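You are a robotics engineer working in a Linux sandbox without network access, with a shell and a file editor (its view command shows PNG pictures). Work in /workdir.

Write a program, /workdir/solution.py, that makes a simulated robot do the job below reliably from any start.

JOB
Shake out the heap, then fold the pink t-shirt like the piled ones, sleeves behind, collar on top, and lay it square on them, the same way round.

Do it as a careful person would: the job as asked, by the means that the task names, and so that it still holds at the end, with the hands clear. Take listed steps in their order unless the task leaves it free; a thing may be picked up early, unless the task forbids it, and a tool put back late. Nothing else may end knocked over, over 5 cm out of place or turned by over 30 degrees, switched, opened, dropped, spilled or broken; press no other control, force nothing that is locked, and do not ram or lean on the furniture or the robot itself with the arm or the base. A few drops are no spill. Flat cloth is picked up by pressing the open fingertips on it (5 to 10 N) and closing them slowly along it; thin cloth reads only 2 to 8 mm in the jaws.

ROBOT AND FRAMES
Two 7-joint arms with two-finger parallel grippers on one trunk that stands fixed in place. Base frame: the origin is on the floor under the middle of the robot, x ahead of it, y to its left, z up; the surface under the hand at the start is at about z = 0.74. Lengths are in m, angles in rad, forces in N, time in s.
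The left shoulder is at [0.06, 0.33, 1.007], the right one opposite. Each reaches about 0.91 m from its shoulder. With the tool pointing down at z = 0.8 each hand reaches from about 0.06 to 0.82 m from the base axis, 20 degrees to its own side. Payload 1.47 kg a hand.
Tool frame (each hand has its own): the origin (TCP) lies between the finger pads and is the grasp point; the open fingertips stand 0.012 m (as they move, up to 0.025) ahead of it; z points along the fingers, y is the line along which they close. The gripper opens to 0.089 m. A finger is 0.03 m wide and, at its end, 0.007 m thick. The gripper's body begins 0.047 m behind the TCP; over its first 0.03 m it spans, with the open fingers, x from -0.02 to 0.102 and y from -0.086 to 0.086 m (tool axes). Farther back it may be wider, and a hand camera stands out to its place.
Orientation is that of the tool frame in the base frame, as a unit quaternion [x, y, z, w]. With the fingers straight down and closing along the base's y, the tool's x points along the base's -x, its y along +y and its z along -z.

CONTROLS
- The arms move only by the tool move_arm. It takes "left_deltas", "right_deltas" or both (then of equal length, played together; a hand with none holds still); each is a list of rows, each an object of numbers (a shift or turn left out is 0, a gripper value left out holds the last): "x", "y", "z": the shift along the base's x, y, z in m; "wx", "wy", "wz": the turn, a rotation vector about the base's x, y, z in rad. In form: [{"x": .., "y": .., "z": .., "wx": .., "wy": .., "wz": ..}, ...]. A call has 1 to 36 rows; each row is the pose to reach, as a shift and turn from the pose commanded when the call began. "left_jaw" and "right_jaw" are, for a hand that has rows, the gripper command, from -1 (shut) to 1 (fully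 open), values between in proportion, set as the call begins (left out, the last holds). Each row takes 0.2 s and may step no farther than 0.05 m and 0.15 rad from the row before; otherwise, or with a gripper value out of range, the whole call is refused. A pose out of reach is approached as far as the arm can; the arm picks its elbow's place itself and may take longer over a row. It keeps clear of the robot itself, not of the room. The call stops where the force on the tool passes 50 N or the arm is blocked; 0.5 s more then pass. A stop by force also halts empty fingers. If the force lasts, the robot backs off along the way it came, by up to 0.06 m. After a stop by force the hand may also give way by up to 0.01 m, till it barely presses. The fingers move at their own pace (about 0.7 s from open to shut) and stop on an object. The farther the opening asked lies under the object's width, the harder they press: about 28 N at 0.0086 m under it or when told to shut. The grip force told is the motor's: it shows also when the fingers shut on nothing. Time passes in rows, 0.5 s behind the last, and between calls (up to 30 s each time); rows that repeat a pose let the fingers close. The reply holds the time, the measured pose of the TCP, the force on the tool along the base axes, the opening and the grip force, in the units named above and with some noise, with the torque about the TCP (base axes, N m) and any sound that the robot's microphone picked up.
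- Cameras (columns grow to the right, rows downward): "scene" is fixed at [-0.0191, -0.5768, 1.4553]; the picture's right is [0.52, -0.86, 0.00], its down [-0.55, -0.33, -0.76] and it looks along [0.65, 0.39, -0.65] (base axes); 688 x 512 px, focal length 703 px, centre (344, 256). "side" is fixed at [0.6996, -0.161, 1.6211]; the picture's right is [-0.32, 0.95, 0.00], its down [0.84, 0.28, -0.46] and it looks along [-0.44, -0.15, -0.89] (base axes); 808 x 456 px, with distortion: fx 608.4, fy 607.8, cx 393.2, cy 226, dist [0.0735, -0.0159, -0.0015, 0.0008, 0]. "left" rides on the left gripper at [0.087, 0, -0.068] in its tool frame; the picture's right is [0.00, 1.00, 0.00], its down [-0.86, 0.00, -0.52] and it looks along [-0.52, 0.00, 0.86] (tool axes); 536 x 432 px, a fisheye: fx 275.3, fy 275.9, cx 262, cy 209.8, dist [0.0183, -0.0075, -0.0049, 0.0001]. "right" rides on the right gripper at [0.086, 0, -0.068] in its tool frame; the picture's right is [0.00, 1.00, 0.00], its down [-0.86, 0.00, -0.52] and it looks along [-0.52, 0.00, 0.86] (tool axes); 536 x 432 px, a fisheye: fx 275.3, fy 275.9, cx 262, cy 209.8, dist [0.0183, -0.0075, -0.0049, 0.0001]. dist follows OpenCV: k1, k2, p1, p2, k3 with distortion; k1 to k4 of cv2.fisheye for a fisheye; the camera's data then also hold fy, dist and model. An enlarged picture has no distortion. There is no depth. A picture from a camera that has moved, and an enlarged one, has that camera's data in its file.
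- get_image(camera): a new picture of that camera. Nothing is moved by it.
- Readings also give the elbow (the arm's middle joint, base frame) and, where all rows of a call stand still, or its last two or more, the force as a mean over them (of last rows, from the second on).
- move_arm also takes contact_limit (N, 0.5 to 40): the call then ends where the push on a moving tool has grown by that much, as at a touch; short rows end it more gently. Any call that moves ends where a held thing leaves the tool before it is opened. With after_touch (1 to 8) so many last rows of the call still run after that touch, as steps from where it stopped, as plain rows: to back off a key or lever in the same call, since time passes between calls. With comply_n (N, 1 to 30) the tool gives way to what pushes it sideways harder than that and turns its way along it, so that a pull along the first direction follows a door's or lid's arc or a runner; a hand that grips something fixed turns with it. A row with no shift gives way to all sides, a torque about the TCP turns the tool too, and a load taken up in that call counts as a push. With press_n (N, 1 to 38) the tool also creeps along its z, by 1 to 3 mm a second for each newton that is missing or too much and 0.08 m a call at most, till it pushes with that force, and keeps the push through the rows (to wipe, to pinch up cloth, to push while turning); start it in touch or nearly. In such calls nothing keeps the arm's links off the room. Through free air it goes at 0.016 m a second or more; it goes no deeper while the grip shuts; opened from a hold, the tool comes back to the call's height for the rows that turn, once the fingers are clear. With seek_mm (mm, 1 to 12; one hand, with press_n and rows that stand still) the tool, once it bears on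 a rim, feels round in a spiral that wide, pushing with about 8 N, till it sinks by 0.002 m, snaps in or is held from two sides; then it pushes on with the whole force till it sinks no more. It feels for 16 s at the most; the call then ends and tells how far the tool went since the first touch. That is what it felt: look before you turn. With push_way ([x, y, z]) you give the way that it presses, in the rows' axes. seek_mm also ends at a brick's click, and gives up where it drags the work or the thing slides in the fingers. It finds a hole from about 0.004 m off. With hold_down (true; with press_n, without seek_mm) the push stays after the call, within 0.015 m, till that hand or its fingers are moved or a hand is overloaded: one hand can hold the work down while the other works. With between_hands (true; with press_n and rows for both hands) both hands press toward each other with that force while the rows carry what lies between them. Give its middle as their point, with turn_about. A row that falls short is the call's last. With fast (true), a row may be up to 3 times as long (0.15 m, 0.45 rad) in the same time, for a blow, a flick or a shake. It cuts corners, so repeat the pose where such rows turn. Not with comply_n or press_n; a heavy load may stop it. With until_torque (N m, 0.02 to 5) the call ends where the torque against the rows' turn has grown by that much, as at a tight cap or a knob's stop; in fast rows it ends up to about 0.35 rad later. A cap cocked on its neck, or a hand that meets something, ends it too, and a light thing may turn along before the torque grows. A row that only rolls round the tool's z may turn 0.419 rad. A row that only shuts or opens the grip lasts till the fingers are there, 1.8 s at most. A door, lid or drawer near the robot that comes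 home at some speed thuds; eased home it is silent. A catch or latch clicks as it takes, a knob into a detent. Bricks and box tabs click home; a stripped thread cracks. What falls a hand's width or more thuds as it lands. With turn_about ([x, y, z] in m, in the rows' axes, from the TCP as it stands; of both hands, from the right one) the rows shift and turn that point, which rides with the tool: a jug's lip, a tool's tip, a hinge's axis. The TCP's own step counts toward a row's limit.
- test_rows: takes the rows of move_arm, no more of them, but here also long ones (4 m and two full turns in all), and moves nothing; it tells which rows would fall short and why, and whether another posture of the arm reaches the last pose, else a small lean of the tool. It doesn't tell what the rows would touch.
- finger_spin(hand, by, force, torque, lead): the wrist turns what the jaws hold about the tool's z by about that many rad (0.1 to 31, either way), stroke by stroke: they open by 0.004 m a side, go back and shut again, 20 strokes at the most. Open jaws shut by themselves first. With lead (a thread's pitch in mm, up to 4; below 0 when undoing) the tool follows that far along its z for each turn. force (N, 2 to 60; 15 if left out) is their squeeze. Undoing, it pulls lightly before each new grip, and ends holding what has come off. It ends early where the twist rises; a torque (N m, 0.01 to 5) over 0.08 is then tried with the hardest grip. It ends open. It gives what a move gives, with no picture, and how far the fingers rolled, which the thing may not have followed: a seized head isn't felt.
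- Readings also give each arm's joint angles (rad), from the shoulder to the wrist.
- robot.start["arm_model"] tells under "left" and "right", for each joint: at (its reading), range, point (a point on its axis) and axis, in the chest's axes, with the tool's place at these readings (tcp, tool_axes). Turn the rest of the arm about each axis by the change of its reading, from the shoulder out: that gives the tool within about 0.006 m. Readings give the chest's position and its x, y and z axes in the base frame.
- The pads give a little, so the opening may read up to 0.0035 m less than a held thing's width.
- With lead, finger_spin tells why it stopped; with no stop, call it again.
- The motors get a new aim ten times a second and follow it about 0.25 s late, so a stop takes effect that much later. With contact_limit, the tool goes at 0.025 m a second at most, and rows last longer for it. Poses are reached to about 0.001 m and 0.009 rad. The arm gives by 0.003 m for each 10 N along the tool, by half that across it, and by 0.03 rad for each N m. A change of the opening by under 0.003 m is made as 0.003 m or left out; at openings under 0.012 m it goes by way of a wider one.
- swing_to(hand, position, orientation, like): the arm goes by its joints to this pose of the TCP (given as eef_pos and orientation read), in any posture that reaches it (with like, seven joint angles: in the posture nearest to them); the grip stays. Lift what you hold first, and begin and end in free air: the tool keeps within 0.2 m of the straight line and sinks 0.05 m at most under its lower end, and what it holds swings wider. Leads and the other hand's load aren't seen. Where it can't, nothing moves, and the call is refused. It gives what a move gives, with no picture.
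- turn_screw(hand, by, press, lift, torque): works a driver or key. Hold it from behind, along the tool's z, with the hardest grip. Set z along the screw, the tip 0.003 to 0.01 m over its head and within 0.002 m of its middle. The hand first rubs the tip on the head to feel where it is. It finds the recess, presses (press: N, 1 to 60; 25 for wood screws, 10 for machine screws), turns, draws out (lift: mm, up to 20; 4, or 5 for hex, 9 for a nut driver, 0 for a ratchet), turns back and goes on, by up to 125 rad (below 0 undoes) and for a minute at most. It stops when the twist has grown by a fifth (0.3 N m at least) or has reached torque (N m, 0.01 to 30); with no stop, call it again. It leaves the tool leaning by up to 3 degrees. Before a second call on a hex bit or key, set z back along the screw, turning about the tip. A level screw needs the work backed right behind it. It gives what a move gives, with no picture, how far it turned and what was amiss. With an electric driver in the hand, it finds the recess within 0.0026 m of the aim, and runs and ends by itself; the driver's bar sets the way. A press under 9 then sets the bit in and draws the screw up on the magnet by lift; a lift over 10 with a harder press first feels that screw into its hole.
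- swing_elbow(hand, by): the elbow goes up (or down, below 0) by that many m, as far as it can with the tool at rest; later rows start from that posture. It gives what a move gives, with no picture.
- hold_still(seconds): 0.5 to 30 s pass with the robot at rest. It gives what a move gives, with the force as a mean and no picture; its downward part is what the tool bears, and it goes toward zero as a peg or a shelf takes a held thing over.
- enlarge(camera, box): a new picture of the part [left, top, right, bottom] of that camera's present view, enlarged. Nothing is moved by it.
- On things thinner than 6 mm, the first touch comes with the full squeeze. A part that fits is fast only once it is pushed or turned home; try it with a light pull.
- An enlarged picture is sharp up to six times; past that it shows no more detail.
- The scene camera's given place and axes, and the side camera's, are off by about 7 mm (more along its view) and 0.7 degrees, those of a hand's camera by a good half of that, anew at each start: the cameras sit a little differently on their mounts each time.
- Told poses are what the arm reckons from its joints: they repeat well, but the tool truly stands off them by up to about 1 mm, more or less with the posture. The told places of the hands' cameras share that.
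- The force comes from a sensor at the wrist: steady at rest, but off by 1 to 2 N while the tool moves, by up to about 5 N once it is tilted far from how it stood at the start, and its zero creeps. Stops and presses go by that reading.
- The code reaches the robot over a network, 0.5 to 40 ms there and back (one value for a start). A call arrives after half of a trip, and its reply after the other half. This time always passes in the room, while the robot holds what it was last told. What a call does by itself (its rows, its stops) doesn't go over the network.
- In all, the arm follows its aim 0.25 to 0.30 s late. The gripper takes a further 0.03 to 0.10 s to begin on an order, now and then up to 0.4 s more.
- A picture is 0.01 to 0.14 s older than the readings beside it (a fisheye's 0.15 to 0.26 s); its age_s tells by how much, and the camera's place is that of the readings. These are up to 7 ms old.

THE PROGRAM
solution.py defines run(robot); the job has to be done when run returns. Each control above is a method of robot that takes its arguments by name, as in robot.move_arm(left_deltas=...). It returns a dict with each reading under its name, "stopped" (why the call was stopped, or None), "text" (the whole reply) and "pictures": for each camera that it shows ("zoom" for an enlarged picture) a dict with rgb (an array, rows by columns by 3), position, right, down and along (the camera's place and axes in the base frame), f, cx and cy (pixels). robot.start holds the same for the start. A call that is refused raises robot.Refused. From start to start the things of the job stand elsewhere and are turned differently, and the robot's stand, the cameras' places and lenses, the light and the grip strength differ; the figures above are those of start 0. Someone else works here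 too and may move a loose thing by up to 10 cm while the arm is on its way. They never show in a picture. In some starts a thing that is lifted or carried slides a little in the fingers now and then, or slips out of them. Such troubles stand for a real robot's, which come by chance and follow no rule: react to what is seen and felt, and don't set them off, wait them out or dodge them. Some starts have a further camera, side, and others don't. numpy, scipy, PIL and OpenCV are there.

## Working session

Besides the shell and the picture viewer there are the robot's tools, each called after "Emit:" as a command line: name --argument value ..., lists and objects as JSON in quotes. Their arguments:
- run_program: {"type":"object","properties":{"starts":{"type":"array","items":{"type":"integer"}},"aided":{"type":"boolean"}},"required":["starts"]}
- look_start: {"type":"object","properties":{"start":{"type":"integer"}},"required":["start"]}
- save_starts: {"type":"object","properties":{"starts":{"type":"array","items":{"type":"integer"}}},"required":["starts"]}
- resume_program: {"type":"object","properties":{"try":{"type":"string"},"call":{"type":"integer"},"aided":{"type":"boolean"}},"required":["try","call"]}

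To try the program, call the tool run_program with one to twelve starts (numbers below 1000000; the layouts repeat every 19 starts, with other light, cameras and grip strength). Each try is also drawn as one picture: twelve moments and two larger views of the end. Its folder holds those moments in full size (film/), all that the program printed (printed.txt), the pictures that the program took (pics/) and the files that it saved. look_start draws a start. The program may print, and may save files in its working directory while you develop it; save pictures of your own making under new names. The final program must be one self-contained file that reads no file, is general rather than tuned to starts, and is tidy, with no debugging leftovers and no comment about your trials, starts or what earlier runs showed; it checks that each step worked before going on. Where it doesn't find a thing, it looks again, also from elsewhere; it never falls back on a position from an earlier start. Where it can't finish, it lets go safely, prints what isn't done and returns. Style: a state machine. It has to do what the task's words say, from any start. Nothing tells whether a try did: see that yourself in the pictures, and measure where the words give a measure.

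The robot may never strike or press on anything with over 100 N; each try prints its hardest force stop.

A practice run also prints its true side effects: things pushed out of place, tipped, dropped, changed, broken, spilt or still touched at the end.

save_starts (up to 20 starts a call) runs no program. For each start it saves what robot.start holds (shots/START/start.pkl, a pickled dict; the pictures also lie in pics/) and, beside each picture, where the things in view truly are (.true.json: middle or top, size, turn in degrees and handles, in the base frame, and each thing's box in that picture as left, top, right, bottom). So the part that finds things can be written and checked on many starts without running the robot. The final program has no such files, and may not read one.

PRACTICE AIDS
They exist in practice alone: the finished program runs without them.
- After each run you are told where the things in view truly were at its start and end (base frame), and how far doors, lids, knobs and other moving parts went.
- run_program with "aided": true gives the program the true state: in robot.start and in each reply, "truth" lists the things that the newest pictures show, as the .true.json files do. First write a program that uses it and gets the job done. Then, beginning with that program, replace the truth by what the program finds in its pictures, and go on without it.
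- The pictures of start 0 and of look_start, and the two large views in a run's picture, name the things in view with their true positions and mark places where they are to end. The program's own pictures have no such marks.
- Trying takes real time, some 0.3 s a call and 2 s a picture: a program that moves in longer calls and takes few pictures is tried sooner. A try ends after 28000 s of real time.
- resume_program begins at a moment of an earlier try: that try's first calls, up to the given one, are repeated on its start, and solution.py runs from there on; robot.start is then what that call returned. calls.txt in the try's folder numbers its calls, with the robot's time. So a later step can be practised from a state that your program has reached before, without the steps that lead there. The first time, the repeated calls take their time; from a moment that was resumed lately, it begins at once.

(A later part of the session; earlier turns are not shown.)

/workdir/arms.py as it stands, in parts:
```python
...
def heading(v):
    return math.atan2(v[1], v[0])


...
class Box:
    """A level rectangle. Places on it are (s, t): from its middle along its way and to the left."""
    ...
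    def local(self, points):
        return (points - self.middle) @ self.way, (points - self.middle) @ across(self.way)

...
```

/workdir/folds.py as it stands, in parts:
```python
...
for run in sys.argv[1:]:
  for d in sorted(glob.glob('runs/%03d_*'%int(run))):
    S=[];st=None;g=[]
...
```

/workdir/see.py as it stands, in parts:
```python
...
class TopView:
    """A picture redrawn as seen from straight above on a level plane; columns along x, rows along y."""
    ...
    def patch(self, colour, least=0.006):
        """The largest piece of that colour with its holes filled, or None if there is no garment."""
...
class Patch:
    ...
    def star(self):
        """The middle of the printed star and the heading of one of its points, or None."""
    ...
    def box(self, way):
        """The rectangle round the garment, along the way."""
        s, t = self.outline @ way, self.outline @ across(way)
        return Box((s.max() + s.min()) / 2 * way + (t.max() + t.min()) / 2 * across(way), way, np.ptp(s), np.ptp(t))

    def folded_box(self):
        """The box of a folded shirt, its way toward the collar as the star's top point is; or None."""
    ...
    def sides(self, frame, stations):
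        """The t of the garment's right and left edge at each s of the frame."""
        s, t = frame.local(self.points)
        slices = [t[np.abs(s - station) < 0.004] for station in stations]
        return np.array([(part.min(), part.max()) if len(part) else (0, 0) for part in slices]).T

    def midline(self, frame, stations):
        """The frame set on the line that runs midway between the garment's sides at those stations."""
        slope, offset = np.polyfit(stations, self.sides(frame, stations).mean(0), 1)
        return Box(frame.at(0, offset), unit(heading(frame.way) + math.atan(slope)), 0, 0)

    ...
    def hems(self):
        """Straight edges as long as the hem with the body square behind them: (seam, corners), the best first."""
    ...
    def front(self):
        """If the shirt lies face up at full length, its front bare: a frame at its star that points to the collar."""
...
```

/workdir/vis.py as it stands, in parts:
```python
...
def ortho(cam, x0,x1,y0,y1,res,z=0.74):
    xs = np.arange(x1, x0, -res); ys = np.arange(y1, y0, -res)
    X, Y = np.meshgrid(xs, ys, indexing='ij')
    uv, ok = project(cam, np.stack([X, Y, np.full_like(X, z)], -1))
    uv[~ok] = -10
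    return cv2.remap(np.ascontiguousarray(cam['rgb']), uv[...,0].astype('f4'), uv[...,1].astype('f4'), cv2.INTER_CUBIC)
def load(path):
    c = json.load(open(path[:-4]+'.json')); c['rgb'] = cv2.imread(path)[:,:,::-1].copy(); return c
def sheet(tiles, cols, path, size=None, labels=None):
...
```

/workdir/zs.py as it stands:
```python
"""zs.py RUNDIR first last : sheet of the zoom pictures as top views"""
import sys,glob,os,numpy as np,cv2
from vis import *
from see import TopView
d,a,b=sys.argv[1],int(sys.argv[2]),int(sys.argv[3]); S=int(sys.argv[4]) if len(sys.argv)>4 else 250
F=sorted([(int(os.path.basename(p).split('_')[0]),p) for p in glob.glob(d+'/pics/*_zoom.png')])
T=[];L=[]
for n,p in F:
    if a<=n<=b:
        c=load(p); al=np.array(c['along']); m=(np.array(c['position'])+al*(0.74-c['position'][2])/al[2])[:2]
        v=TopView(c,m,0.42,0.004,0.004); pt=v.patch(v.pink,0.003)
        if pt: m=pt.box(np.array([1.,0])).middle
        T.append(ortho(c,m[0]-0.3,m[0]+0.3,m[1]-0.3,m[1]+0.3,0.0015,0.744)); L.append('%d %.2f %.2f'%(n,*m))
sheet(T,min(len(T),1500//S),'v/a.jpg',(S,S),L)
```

View /workdir/v/a.jpg

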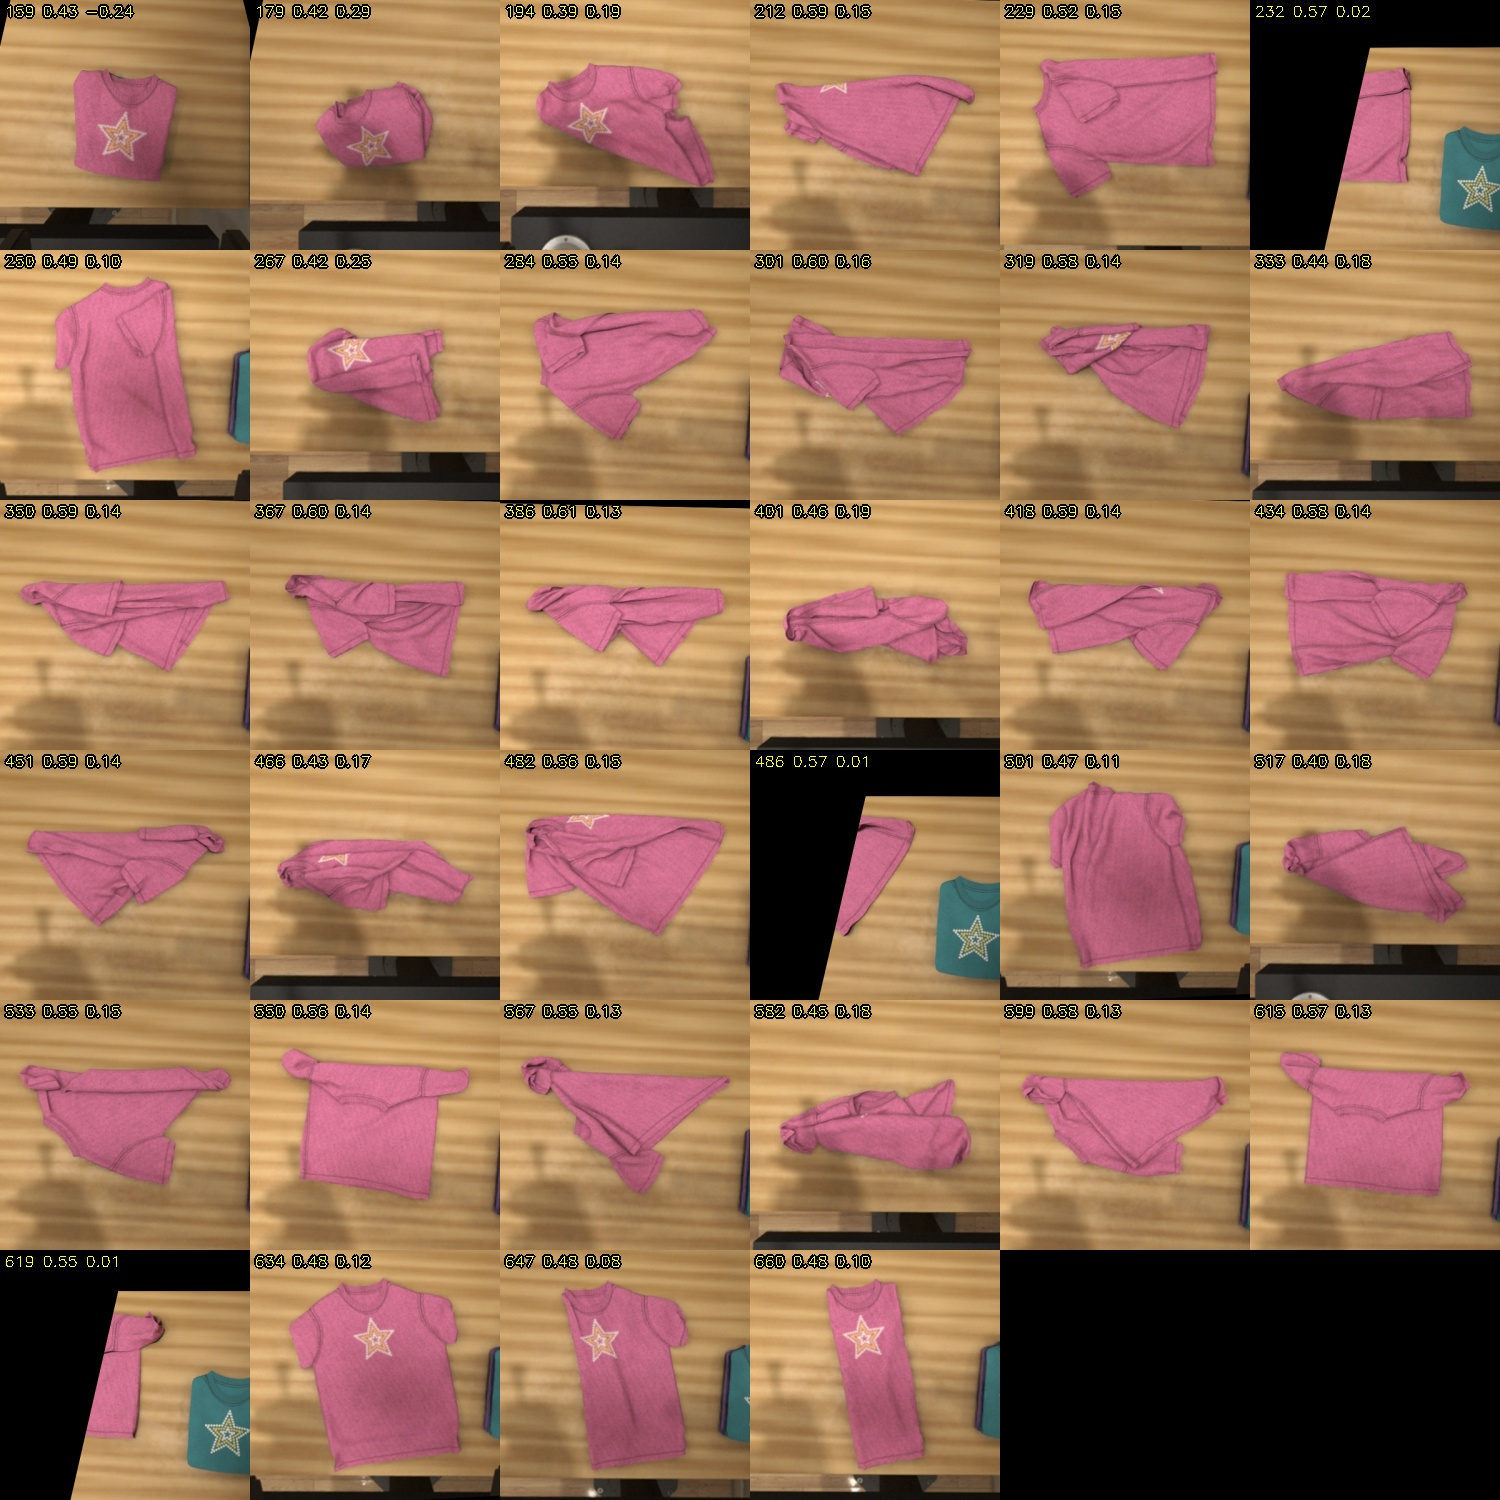

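```bash
cd /workdir; python zs.py runs/066_start206 200 720; cp v/a.jpg v/b.jpg;  python zs.py runs/066_start206 721 1300; cat > h1.py <<'E'
import sys,glob,os,numpy as np
from vis import *
from see import *
for d in sys.argv[1:]:
    F=sorted([(int(os.path.basename(p).split('_')[0]),p) for p in glob.glob(d+'/pics/*_zoom.png')])
    o=[]
    for n,p in F:
        c=load(p); al=np.array(c['along']); m=(np.array(c['position'])+al*(0.74-c['position'][2])/al[2])[:2]
        v=TopView(c,m,0.42); pt=v.patch(v.pink)
        if pt and pt.whole:
            h=pt.hems()
            if h: o.append('%d:%s'%(n,'/'.join('%.3f'%s for s,f in h)))
    print(d,' '.join(o))
E
python h1.py runs/066_start196 runs/066_start206
```

```text
runs/066_start196 85:0.089 106:0.085 229:0.045 482:0.094 501:0.086 634:0.084 747:0.085 765:0.028 814:0.031 1006:0.097 1024:0.090 1055:0.096 1072:0.092 1158:0.087 1177:0.096
runs/066_start206 115:0.084 138:0.080 286:0.063 304:0.071 325:0.076 343:0.074 606:0.090 625:0.080 739:0.088 756:0.077 1000:0.064
```

View /workdir/v/b.jpg

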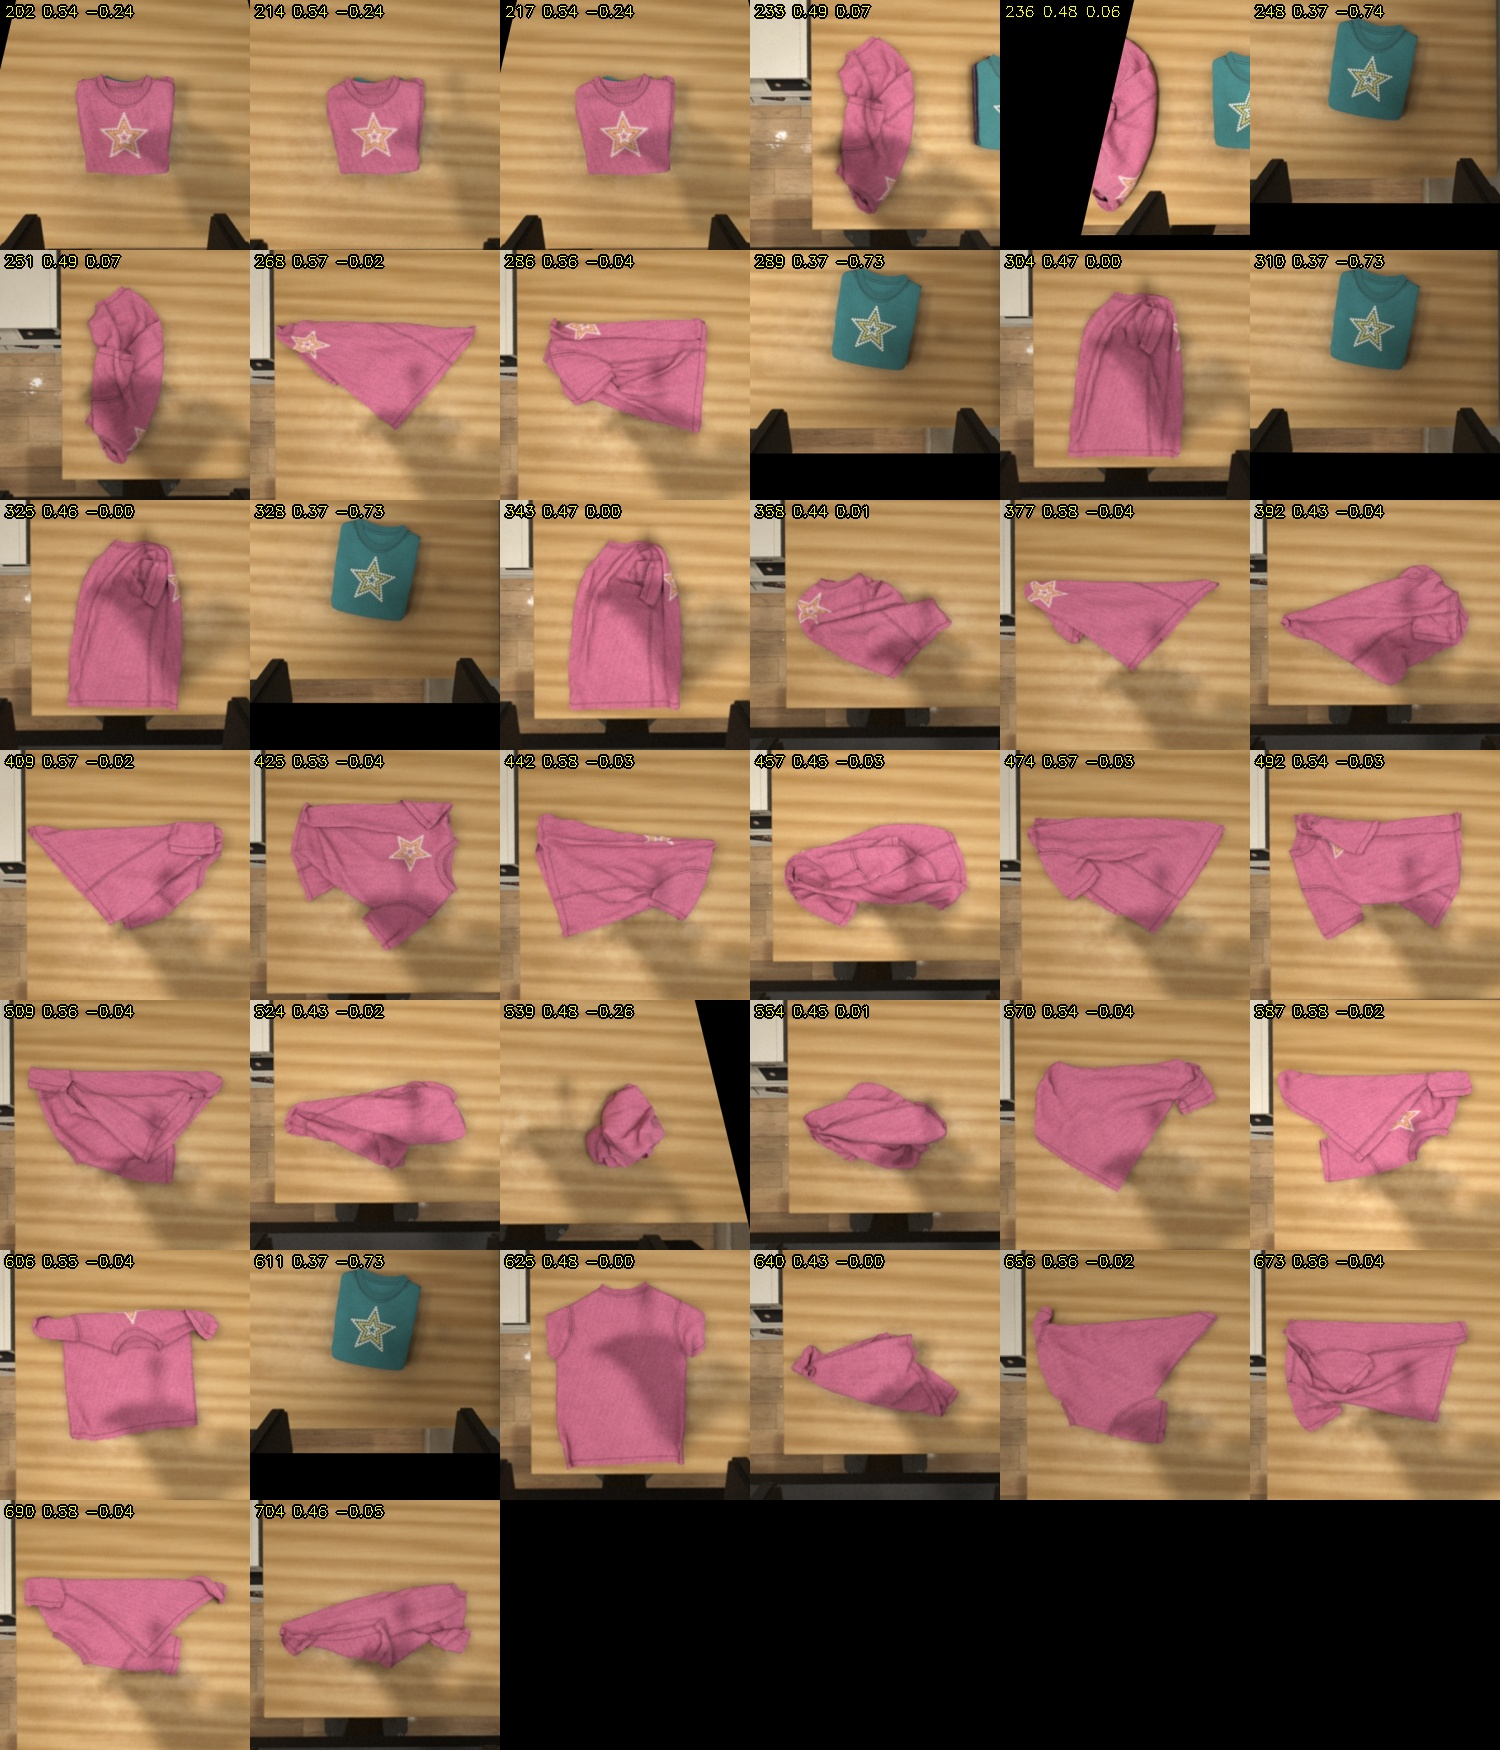

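View /workdir/v/a.jpg

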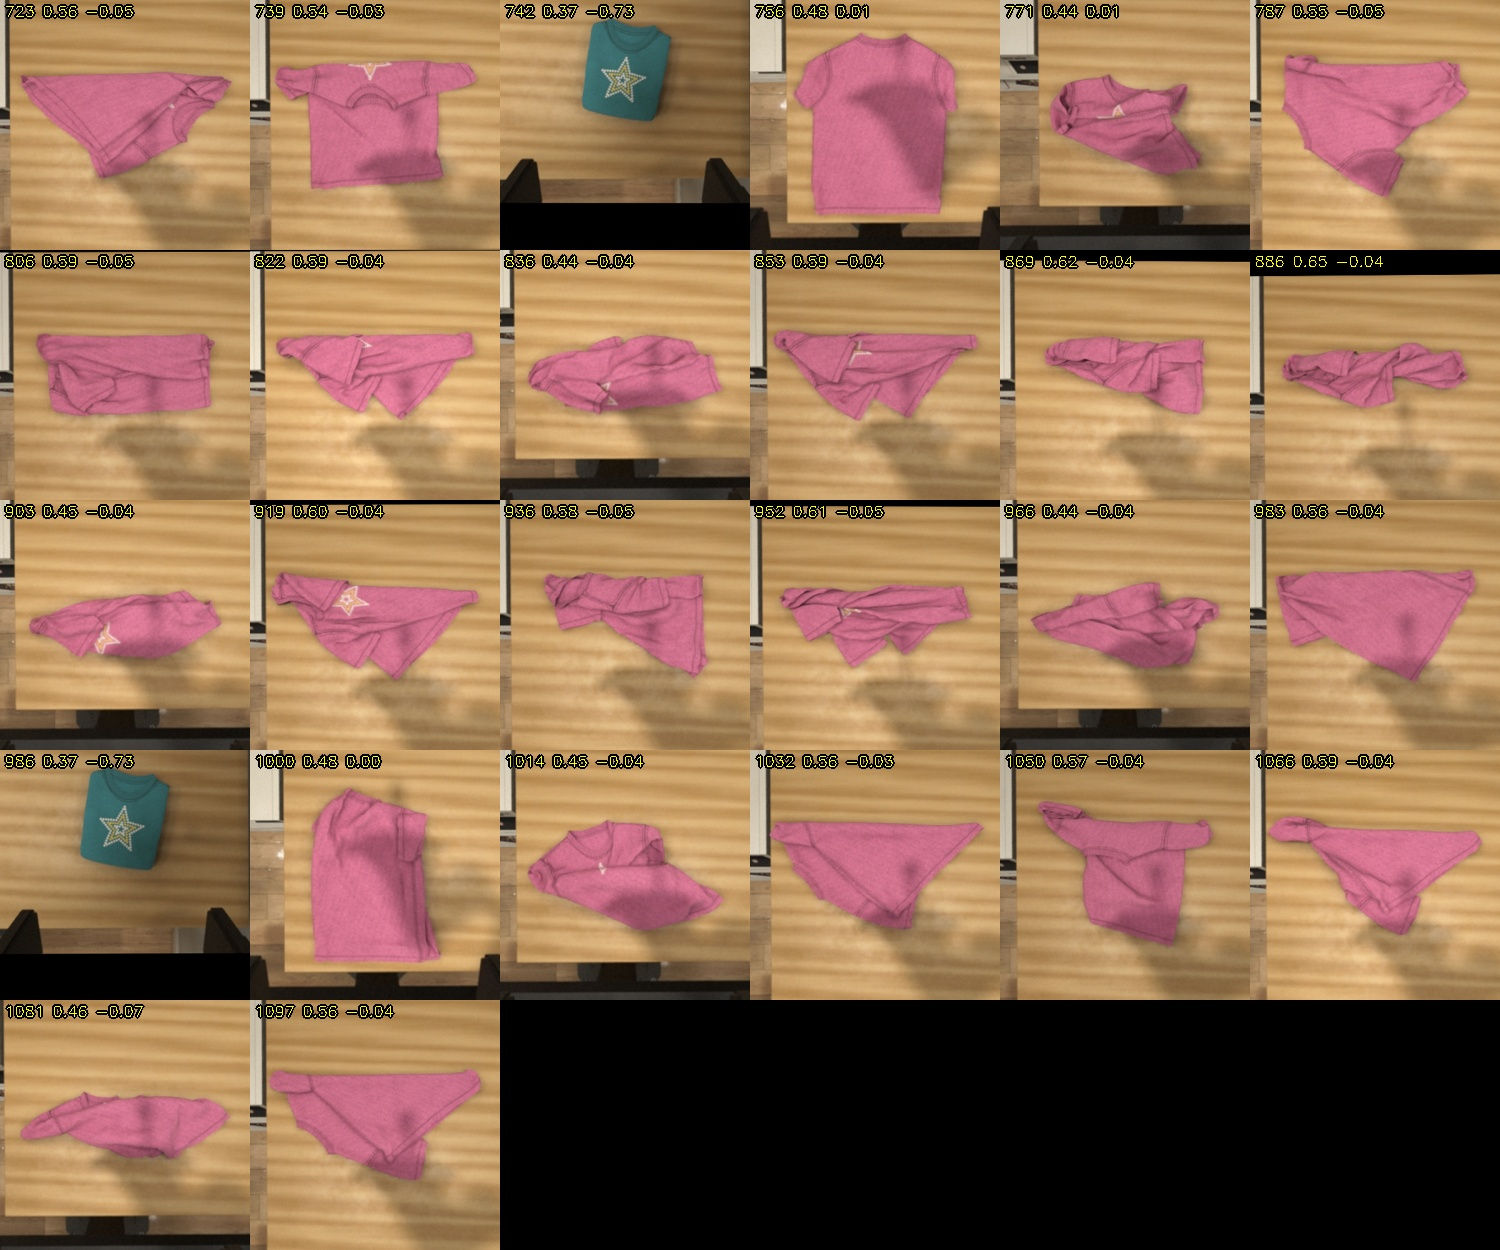

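```bash
cd /workdir; cat > pk2.py <<'E'
"""pk2.py RUN : every packet look (first after a stack) with the strip before it"""
import sys,glob,os,numpy as np,cv2
from vis import *
from see import *
T=[];L=[]
for d in sorted(sum([glob.glob('runs/%03d_*'%int(r)) for r in sys.argv[1:]],[])):
    F=sorted([(int(os.path.basename(p).split('_')[0]),p) for p in glob.glob(d+'/pics/*_zoom.png')])
    strip=None
    for n,p in F:
        c=load(p); al=np.array(c['along']); m=(np.array(c['position'])+al*(0.74-c['position'][2])/al[2])[:2]
        v=TopView(c,m,0.42,0.004,0.003); pt=v.patch(v.pink)
        if not(pt and pt.whole and pt.star()): continue
        if 0.06<pt.area<0.088 and pt.front(): strip=(c,pt.middle,n); continue
        if strip and pt.area<0.06:
            sc,sm,sn=strip; strip=None
            v=TopView(c,m,0.42,0.06,0.003); m=v.patch(v.pink).middle
            a=ortho(sc,sm[0]-0.24,sm[0]+0.24,sm[1]-0.15,sm[1]+0.15,0.0016,0.744)[:300,:187]
            b=ortho(c,m[0]-0.15,m[0]+0.15,m[1]-0.14,m[1]+0.14,0.001,0.8)[:300,:280]
            T.append(np.hstack([a,b])); L.append('%s %d %d'%(d[5:],sn,n))
sheet(T,4,'v/a.jpg',None,L)
E
python pk2.py 66; ls old old/*; grep -n "def turn_over" -A28 old/*/job.py | head -90
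```

```text
old/acts.py
old/arms.py
old/dev.py
old/job.py
old/see.py
old/tracks.py

old:
acts.py
arms.py
c5
c6
c7
c8
c9
dev.py
job.py
see.py
tracks.py

old/c5:
arms.py
dev.py
exp.py
job.py
see.py
tracks.py

old/c6:
arms.py
dev.py
job.py
see.py
tracks.py

old/c7:
arms.py
job.py
see.py
tracks.py

old/c8:
arms.py
job.py
see.py
t2.py
tracks.py

old/c9:
arms.py
job.py
see.py
tracks.py
old/c5/job.py:324:    def turn_over(self):
old/c5/job.py-325-        """Takes a shirt that lies face down by its shoulders and lays it face up."""
old/c5/job.py-326-        hem = self.cloth.hems()[0][1]
old/c5/job.py-327-        points = np.array([hem.at(self.cloth.ends(hem, t)[1] - 0.02, t) for t in (0.105, -0.105)])
old/c5/job.py-328-        return self.lay(self.lay_plans(points, hem.way, False), 0.03)
old/c5/job.py-329-
old/c5/job.py-330-    def fold_side(self):
old/c5/job.py-331-        """Folds one side with its sleeve behind the body."""
old/c5/job.py-332-        frame, half = self.cloth.front(), self.room.pile.width / 2
old/c5/job.py-333-        side = self.side_to_fold(frame)
old/c5/job.py-334-        other = -side * self.cloth.sides(frame, FOLD_STATIONS)[(1 - side) // 2]
old/c5/job.py-335-        if other.max() < half + 0.014:
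old/c5/job.py-336-            slope, offset = np.polyfit(FOLD_STATIONS, -side * other, 1)
old/c5/job.py-337-            frame = Box(frame.at(0, (offset + side * half) / 2), unit(heading(frame.way) + slope), 0, 0)
old/c5/job.py-338-        line = side * (half - FOLD_BULGE)
old/c5/job.py-339-        first, last = self.cloth.ends(frame, line)
old/c5/job.py-340-        points = np.array([frame.at(first + 0.018, line), frame.at(last - 0.02, line)])
old/c5/job.py-341-        way = self.arms.take(self.room.plans(tuck_tracks(points, -side * across(frame.way))))
old/c5/job.py-342-        self.arms.carry(*way[:3], step=0.035)
old/c5/job.py-343-        self.arms.carry(*way[3:-2], step=0.025)
old/c5/job.py-344-        self.arms.release(*way[-2:], gap=0.025)
old/c5/job.py-345-        return State.ASSESS
old/c5/job.py-346-
old/c5/job.py-347-    def push(self, track):
old/c5/job.py-348-        """Slides the pile along the track with the open fingers just above the table."""
old/c5/job.py-349-        above, _ = self.room.settle({"right": shifted(track[0], (0, 0, 0.12))})
old/c5/job.py-350-        self.arms.travel(above)
old/c5/job.py-351-        if not self.arms.prepare([{"right": shifted(pose, (0, 0, 0.02))} for pose in track]):
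old/c5/job.py-352-            raise Trouble("the arm cannot follow the push")
--
old/c6/job.py:341:    def turn_over(self):
old/c6/job.py-342-        """Takes a shirt that lies face down by its shoulders and lays it face up."""
old/c6/job.py-343-        hem = self.cloth.hems()[0][1]
old/c6/job.py-344-        points = np.array([hem.at(self.cloth.ends(hem, t)[1] - 0.02, t) for t in (0.105, -0.105)])
old/c6/job.py-345-        return self.lay(self.lay_plans(points, hem.way, False), 0.03)
old/c6/job.py-346-
old/c6/job.py-347-    def fold_side(self):
old/c6/job.py-348-        """Folds one side with its sleeve behind the body."""
old/c6/job.py-349-        frame = self.cloth.front()
old/c6/job.py-350-        side = self.side_to_fold(frame)
old/c6/job.py-351-        other = self.overhangs(frame)[-side]
old/c6/job.py-352-        line = np.array(STRIP_TAPER) + [0, self.room.pile.width / 2]
old/c6/job.py-353-        if other.max() > 0.03:
old/c6/job.py-354-            line[1] -= UNROLL
old/c6/job.py-355-        else:
old/c6/job.py-356-            line += [0, FOLD_INSET] - np.polyfit(FOLD_STATIONS, other + UNROLL, 1) / 2
old/c6/job.py-357-        first, last = self.cloth.ends(frame, side * line[1])
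old/c6/job.py-358-        first += max(self.room.near - frame.at(first, side * line[1])[0], 0)
old/c6/job.py-359-        points = np.array([frame.at(s, side * np.polyval(line, s)) for s in (first + 0.018, last - 0.02)])
old/c6/job.py-360-        way = self.arms.take(self.room.plans(tuck_tracks(points, -side * across(frame.way))))
old/c6/job.py-361-        self.arms.carry(*way[:3], step=0.035)
old/c6/job.py-362-        self.arms.carry(*way[3:-2], step=0.025)
old/c6/job.py-363-        self.arms.release(*way[-2:], gap=0.025)
old/c6/job.py-364-        return State.ASSESS
old/c6/job.py-365-
old/c6/job.py-366-    def push(self, track):
old/c6/job.py-367-        """Slides the pile along the track with the open fingers just above the table."""
old/c6/job.py-368-        above, _ = self.room.settle({"right": shifted(track[0], (0, 0, 0.12))})
old/c6/job.py-369-        self.arms.travel(above)
--
old/c7/job.py:356:    def turn_over(self):
old/c7/job.py-357-        """Takes a shirt that lies face down by its shoulders or by one side, and lays it face up."""
old/c7/job.py-358-        hem = self.cloth.hems()[0][1]
old/c7/job.py-359-        shoulders = np.array([hem.at(self.cloth.ends(hem, t)[1] - 0.02, t) for t in (0.11, -0.11)])
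old/c7/job.py-360-        plans = self.lay_plans(shoulders, hem.way, (0.18, 0), True)
old/c7/job.py-361-        for side, shoulder in zip((1, -1), shoulders):
old/c7/job.py-362-            points = np.array([shoulder, hem.at(0.018, side * (hem.width / 2 - 0.018))])
old/c7/job.py-363-            plans += self.lay_plans(points, side * across(hem.way), (0, -side * 0.12), True)
old/c7/job.py-364-        self.lay(best_first(plans), 0.03)
old/c7/job.py-365-        return State.ASSESS
old/c7/job.py-366-
old/c7/job.py-367-    def fold_side(self):
old/c7/job.py-368-        """Folds one side with its sleeve behind the body."""
old/c7/job.py-369-        frame = self.cloth.front()
old/c7/job.py-370-        side = self.side_to_fold(frame)
old/c7/job.py-371-        other = self.overhangs(frame)[-side]
old/c7/job.py-372-        line = np.array([0, self.room.pile.width / 2 - STRIP_INSET - side * FOLD_DRIFT])
old/c7/job.py-373-        if other.max() > 0.03:
old/c7/job.py-374-            line[1] -= UNROLL
old/c7/job.py-375-        else:
old/c7/job.py-376-            line += SECOND_FOLD - np.polyfit(FOLD_STATIONS, other + UNROLL, 1) / 2
old/c7/job.py-377-        first, last = self.cloth.ends(frame, side * line[1])
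old/c7/job.py-378-        first += max(self.room.near - frame.at(first, side * line[1])[0], 0)
old/c7/job.py-379-        points = np.array([frame.at(s, side * np.polyval(line, s)) for s in (first + 0.018, last - 0.02)])
old/c7/job.py-380-        way = self.arms.take(self.room.plans(tuck_tracks(points, -side * across(frame.way))))
old/c7/job.py-381-        self.arms.carry(*way[:3], step=0.035)
old/c7/job.py-382-        self.arms.carry(*way[3:-2], step=0.025)
old/c7/job.py-383-        self.arms.release(*way[-2:], gap=0.025)
old/c7/job.py-384-        return State.ASSESS
```

View /workdir/v/a.jpg

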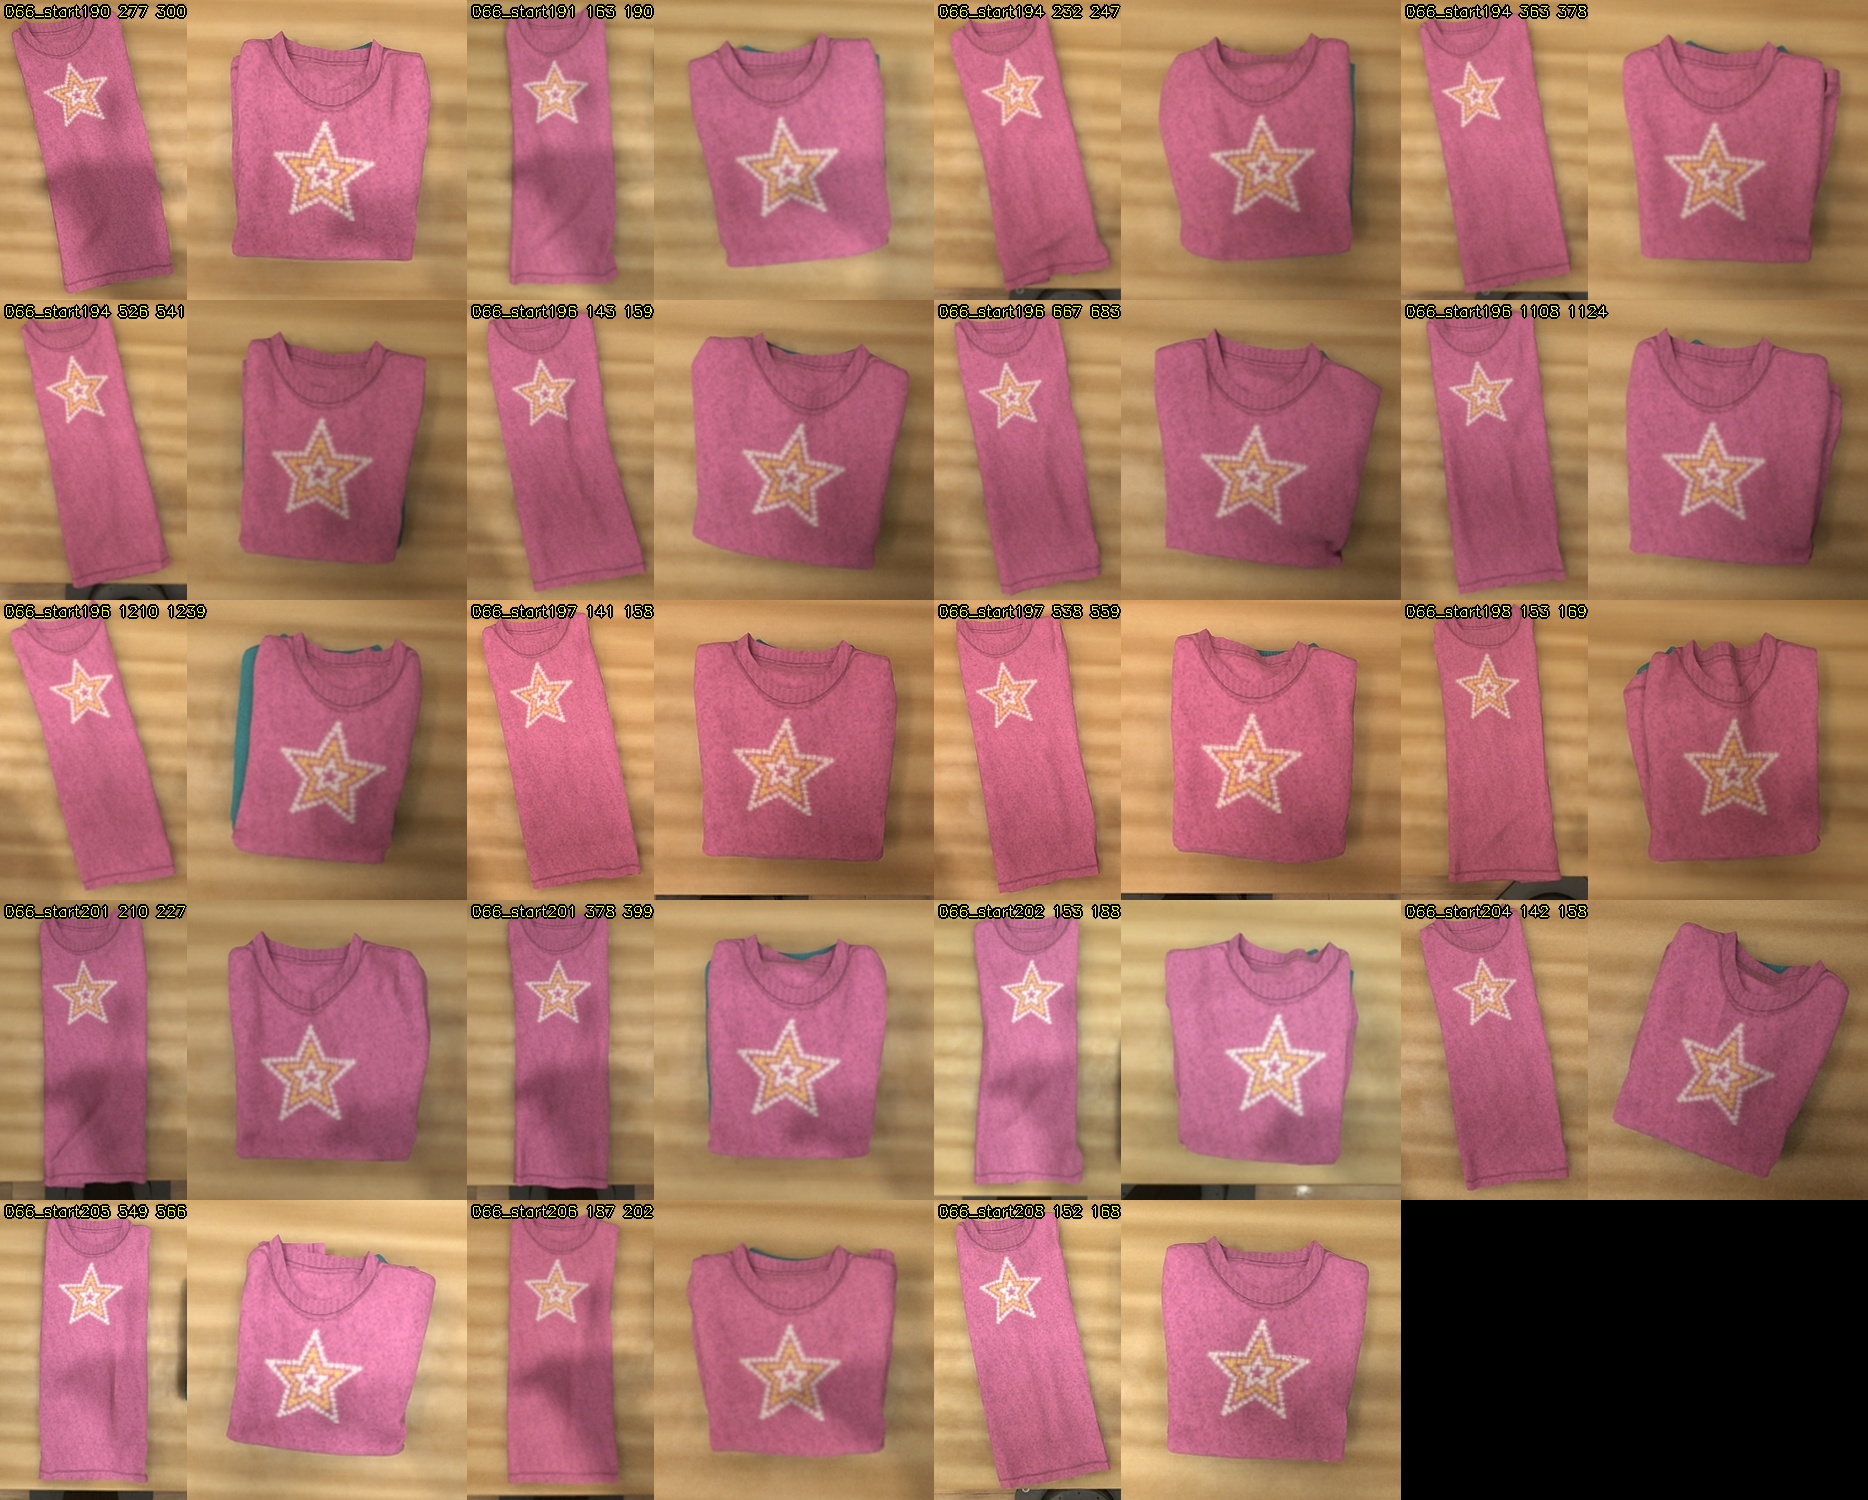

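```bash
cd /workdir; cat > pk3.py <<'E'
"""pk3.py RUNS : widths of strips and packets, misfit against the last bare pile look"""
import sys,glob,os,numpy as np,cv2
from vis import *
from see import *
np.set_printoptions(suppress=True,linewidth=200)
R=[]
for d in sorted(sum([glob.glob('runs/%03d_*'%int(r)) for r in sys.argv[1:]],[])):
    F=sorted([(int(os.path.basename(p).split('_')[0]),p) for p in glob.glob(d+'/pics/*_zoom.png')])
    strip=None;pile=None
    for n,p in F:
        c=load(p); al=np.array(c['along']); m=(np.array(c['position'])+al*(0.74-c['position'][2])/al[2])[:2]
        v=TopView(c,m,0.42,0.004,0.004); pt=v.patch(v.pink); tl=v.patch(v.teal)
        if tl and tl.whole and tl.area>0.04 and (pt is None or not pt.whole):
            pile=(c,m)
        if not(pt and pt.whole and pt.star()): continue
        if 0.06<pt.area<0.088 and pt.front(): strip=(c,pt.middle,n); continue
        if strip and pt.area<0.06:
            sc,sm,sn=strip; strip=None
            v=TopView(sc,sm,0.3); s=v.patch(v.pink); fr=s.front()
            if fr is None: continue
            fr=s.midline(fr,np.linspace(-0.27,0.08,15)); sw=np.diff(s.sides(fr,[0.09,0.0,-0.09,-0.18,-0.27]),axis=0)[0]
            v=TopView(pile[0],pile[1],0.3,0.037); b=v.patch(v.teal).folded_box(); b=Box(b.middle,b.way,b.length+0.01,b.width+0.008)
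            v=TopView(c,m,0.3,0.06); pk=v.patch(v.pink); box=pk.folded_box()
            S=pk.sides(b,np.array([0.08,0.04,0,-0.04,-0.08])); s_,t_=b.local(pk.outline)
            mis=np.array([s_.max(),-s_.min(),t_.max(),-t_.min()])-np.repeat([b.length,b.width],2)/2
            med=np.median(np.abs(pk.sides(box,np.linspace(-0.085,0.075,17))).sum(0))
            row=np.r_[sw,S[1]-b.width/2,-S[0]-b.width/2,mis,med,box.local(pk.star()[0])[1],b.width]*1000
            R.append(row); r=row.round().astype(int)
            print(d[5:],n,'strip',r[:5],'L',r[5:10],'R',r[10:15],'mis',r[15:19],'med',r[19],'star',r[20],'pw',r[21],'ang %.0f %.0f'%(np.degrees(heading(fr.way)),np.degrees(heading(b.way))),b.middle.round(2))
R=np.array(R); print(R.mean(0).round(1)); print(R.std(0).round(1))
E
python pk3.py 64 > v/64.txt & python pk3.py 66; wait; cat v/64.txt
```

```text
066_start190 300 strip [174 170 172 175 176] L [-2 -2 -4 -5 -8] R [ 5 11  7  1 -3] mis [-4 -2 -1 11] med 191 star 5 pw 190 ang 12 -1 [ 0.44 -0.25]
066_start191 190 strip [158 156 159 165 168] L [11 11  4 -2 -6] R [-11  -7 -10 -12 -10] mis [-6  3 11 -7] med 179 star 9 pw 187 ang 2 5 [ 0.52 -0.26]
066_start194 247 strip [160 155 152 158 168] L [ 7 17 12  2 -3] R [-12 -10 -10 -14 -11] mis [ -2  -2  17 -10] med 185 star -3 pw 185 ang 13 1 [ 0.61 -0.19]
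066_start194 378 strip [171 168 167 169 172] L [18 16  7 -1 -5] R [  9  10   5  -4 -11] mis [-6  2 19 12] med 195 star 14 pw 186 ang 10 -3 [ 0.61 -0.19]
066_start194 541 strip [143 145 147 154 157] L [ -7  -9 -12 -12 -12] R [  3   1  -6 -12 -15] mis [ 0 -2 -7  3] med 167 star 5 pw 186 ang 12 -2 [ 0.61 -0.18]
066_start196 159 strip [173 170 165 173 181] L [17 15  8  2  1] R [ 8  7  0 -3 -6] mis [-7  0 19  9] med 196 star 0 pw 190 ang 12 -6 [ 0.44 -0.24]
066_start196 683 strip [169 167 166 165 164] L [22 18  8  1 -4] R [10 11  6  3 -4] mis [-1 -2 22 15] med 202 star 9 pw 190 ang 10 -6 [ 0.44 -0.24]
066_start196 1124 strip [169 169 168 171 171] L [13 15 11  5  0] R [ 0 10  5  0 -6] mis [-2 -3 15 11] med 204 star 14 pw 190 ang 7 -6 [ 0.44 -0.24]
066_start196 1239 strip [151 145 148 151 152] L [-22 -24 -25 -24 -20] R [ -2   0  -5  -9 -14] mis [ -5   1 -17   1] med 160 star -7 pw 190 ang 16 -6 [ 0.44 -0.24]
066_start197 158 strip [172 173 174 174 175] L [15 13  9  2  1] R [-4  2  1 -2 -5] mis [-6  1 16  2] med 194 star 13 pw 186 ang 12 -3 [ 0.46 -0.2 ]
066_start197 559 strip [169 169 165 168 164] L [-1 -1 -3 -6 -7] R [-3 -5 -3 -2 -6] mis [-4  5  0 -2] med 180 star 12 pw 186 ang 9 -3 [ 0.46 -0.2 ]
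066_start198 169 strip [157 156 157 164 174] L [-6  5  2 -5 -9] R [ 1  0 -4 -7 -8] mis [-5 -1  5  2] med 183 star -2 pw 188 ang 5 5 [ 0.66 -0.14]
066_start201 227 strip [165 167 164 164 162] L [ 8  6  0 -4 -6] R [ 0  4  5 -1 -4] mis [ 2 -6  9  5] med 194 star 19 pw 188 ang 0 -2 [ 0.47 -0.24]
066_start201 399 strip [159 150 147 150 150] L [-13 -13 -13 -15 -14] R [ -3   1  -4  -8 -12] mis [ -4  -3 -11   1] med 171 star 7 pw 189 ang 1 -0 [ 0.48 -0.24]
066_start202 188 strip [165 153 150 156 170] L [  9   6  -3  -7 -14] R [-12  -2  -6 -10 -12] mis [-2 -2  9 -2] med 176 star -14 pw 187 ang 0 -3 [ 0.39 -0.25]
066_start204 158 strip [163 162 164 167 168] L [-5 -4 -5 -6 -6] R [  3   2  -2  -6 -10] mis [-2 -4 -4  4] med 182 star -3 pw 189 ang 10 -19 [ 0.47 -0.23]
064_start171 215 strip [155 155 157 158 159] L [-15 -12 -18 -18 -19] R [-2 -2 -2 -4 -4] mis [ -5   0 -12  -2] med 162 star 1 pw 184 ang 13 0 [ 0.44 -0.25]
064_start172 305 strip [173 167 164 167 168] L [ 3  4  1 -3 -5] R [  1   0  -4  -8 -12] mis [-2  1  4  3] med 182 star 12 pw 186 ang 1 7 [ 0.51 -0.27]
064_start173 241 strip [161 158 157 160 160] L [  2   3  -2  -8 -16] R [ 5  7  1 -4 -9] mis [-3  6 10  7] med 183 star 5 pw 187 ang 12 -7 [ 0.35 -0.34]
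064_start173 499 strip [167 163 164 162 157] L [-17  -9  -8 -11 -11] R [ 3  0 -2 -3 -3] mis [ 1  2 -8  3] med 173 star 11 pw 187 ang 9 0 [ 0.33 -0.16]
064_start174 176 strip [168 162 161 164 162] L [ -4  -4  -7 -11 -10] R [-8 -7 -5 -5 -4] mis [-5 -3 -1 -4] med 173 star -11 pw 185 ang 0 -3 [ 0.33 -0.25]
064_start176 170 strip [156 158 160 162 154] L [  2   0  -6 -11  -9] R [-4 -2 -2 -6 -6] mis [ 0 -8  2 -2] med 176 star 5 pw 184 ang 10 0 [ 0.46 -0.25]
064_start179 223 strip [164 158 158 158 158] L [ -4  -3  -7  -8 -14] R [10  4 -3 -6 -8] mis [ 0 -2 -2 10] med 179 star -2 pw 188 ang 1 3 [ 0.66 -0.13]
064_start180 166 strip [160 160 163 162 162] L [-15 -13 -13 -14 -13] R [ 0  0 -3 -7 -7] mis [ -2   2 -12   1] med 168 star -6 pw 185 ang 9 14 [ 0.56 -0.26]
064_start181 549 strip [149 150 150 155 167] L [444 445 446 452 406] R [-457 -465 -472 -480 -484] mis [  28  -30  454 -455] med 161 star -2 pw 184 ang 1 2 [ 0.45 -0.71]
064_start184 219 strip [168 165 164 167 168] L [ -2   0  -4  -6 -12] R [ 6  7  1 -2 -4] mis [-4  4  0  9] med 184 star -1 pw 188 ang 11 -3 [ 0.45 -0.25]
064_start186 216 strip [164 158 159 173 183] L [ 4  4 -3 -6 -7] R [17 22 11  3 -4] mis [-3  2  5 22] med 194 star 2 pw 187 ang 1 -2 [ 0.47 -0.23]
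064_start186 469 strip [165 159 158 168 188] L [12 10  3 -7 -7] R [13 15  9  2 -2] mis [-8 -1 12 15] med 195 star -8 pw 188 ang -1 -1 [ 0.49 -0.24]
064_start186 718 strip [171 176 173 171 164] L [ 5  9  5 -1 -2] R [12 14  9  4 -2] mis [-7  2  9 14] med 198 star -8 pw 188 ang 1 -4 [ 0.52 -0.25]Traceback (most recent call last):
  File "/workdir/pk3.py", line 22, in <module>
    v=TopView(pile[0],pile[1],0.3,0.037); b=v.patch(v.teal).folded_box(); b=Box(b.middle,b.way,b.length+0.01,b.width+0.008)
              ~~~~^^^
TypeError: 'NoneType' object is not subscriptable
Traceback (most recent call last):
  File "/workdir/pk3.py", line 22, in <module>
    v=TopView(pile[0],pile[1],0.3,0.037); b=v.patch(v.teal).folded_box(); b=Box(b.middle,b.way,b.length+0.01,b.width+0.008)
              ~~~~^^^
TypeError: 'NoneType' object is not subscriptable
```

```bash
cd /workdir; python zs.py runs/066_start205 20 500 214; cp v/a.jpg v/b.jpg;  python zs.py runs/066_start197 170 490 214
```

```text
(no output)
```

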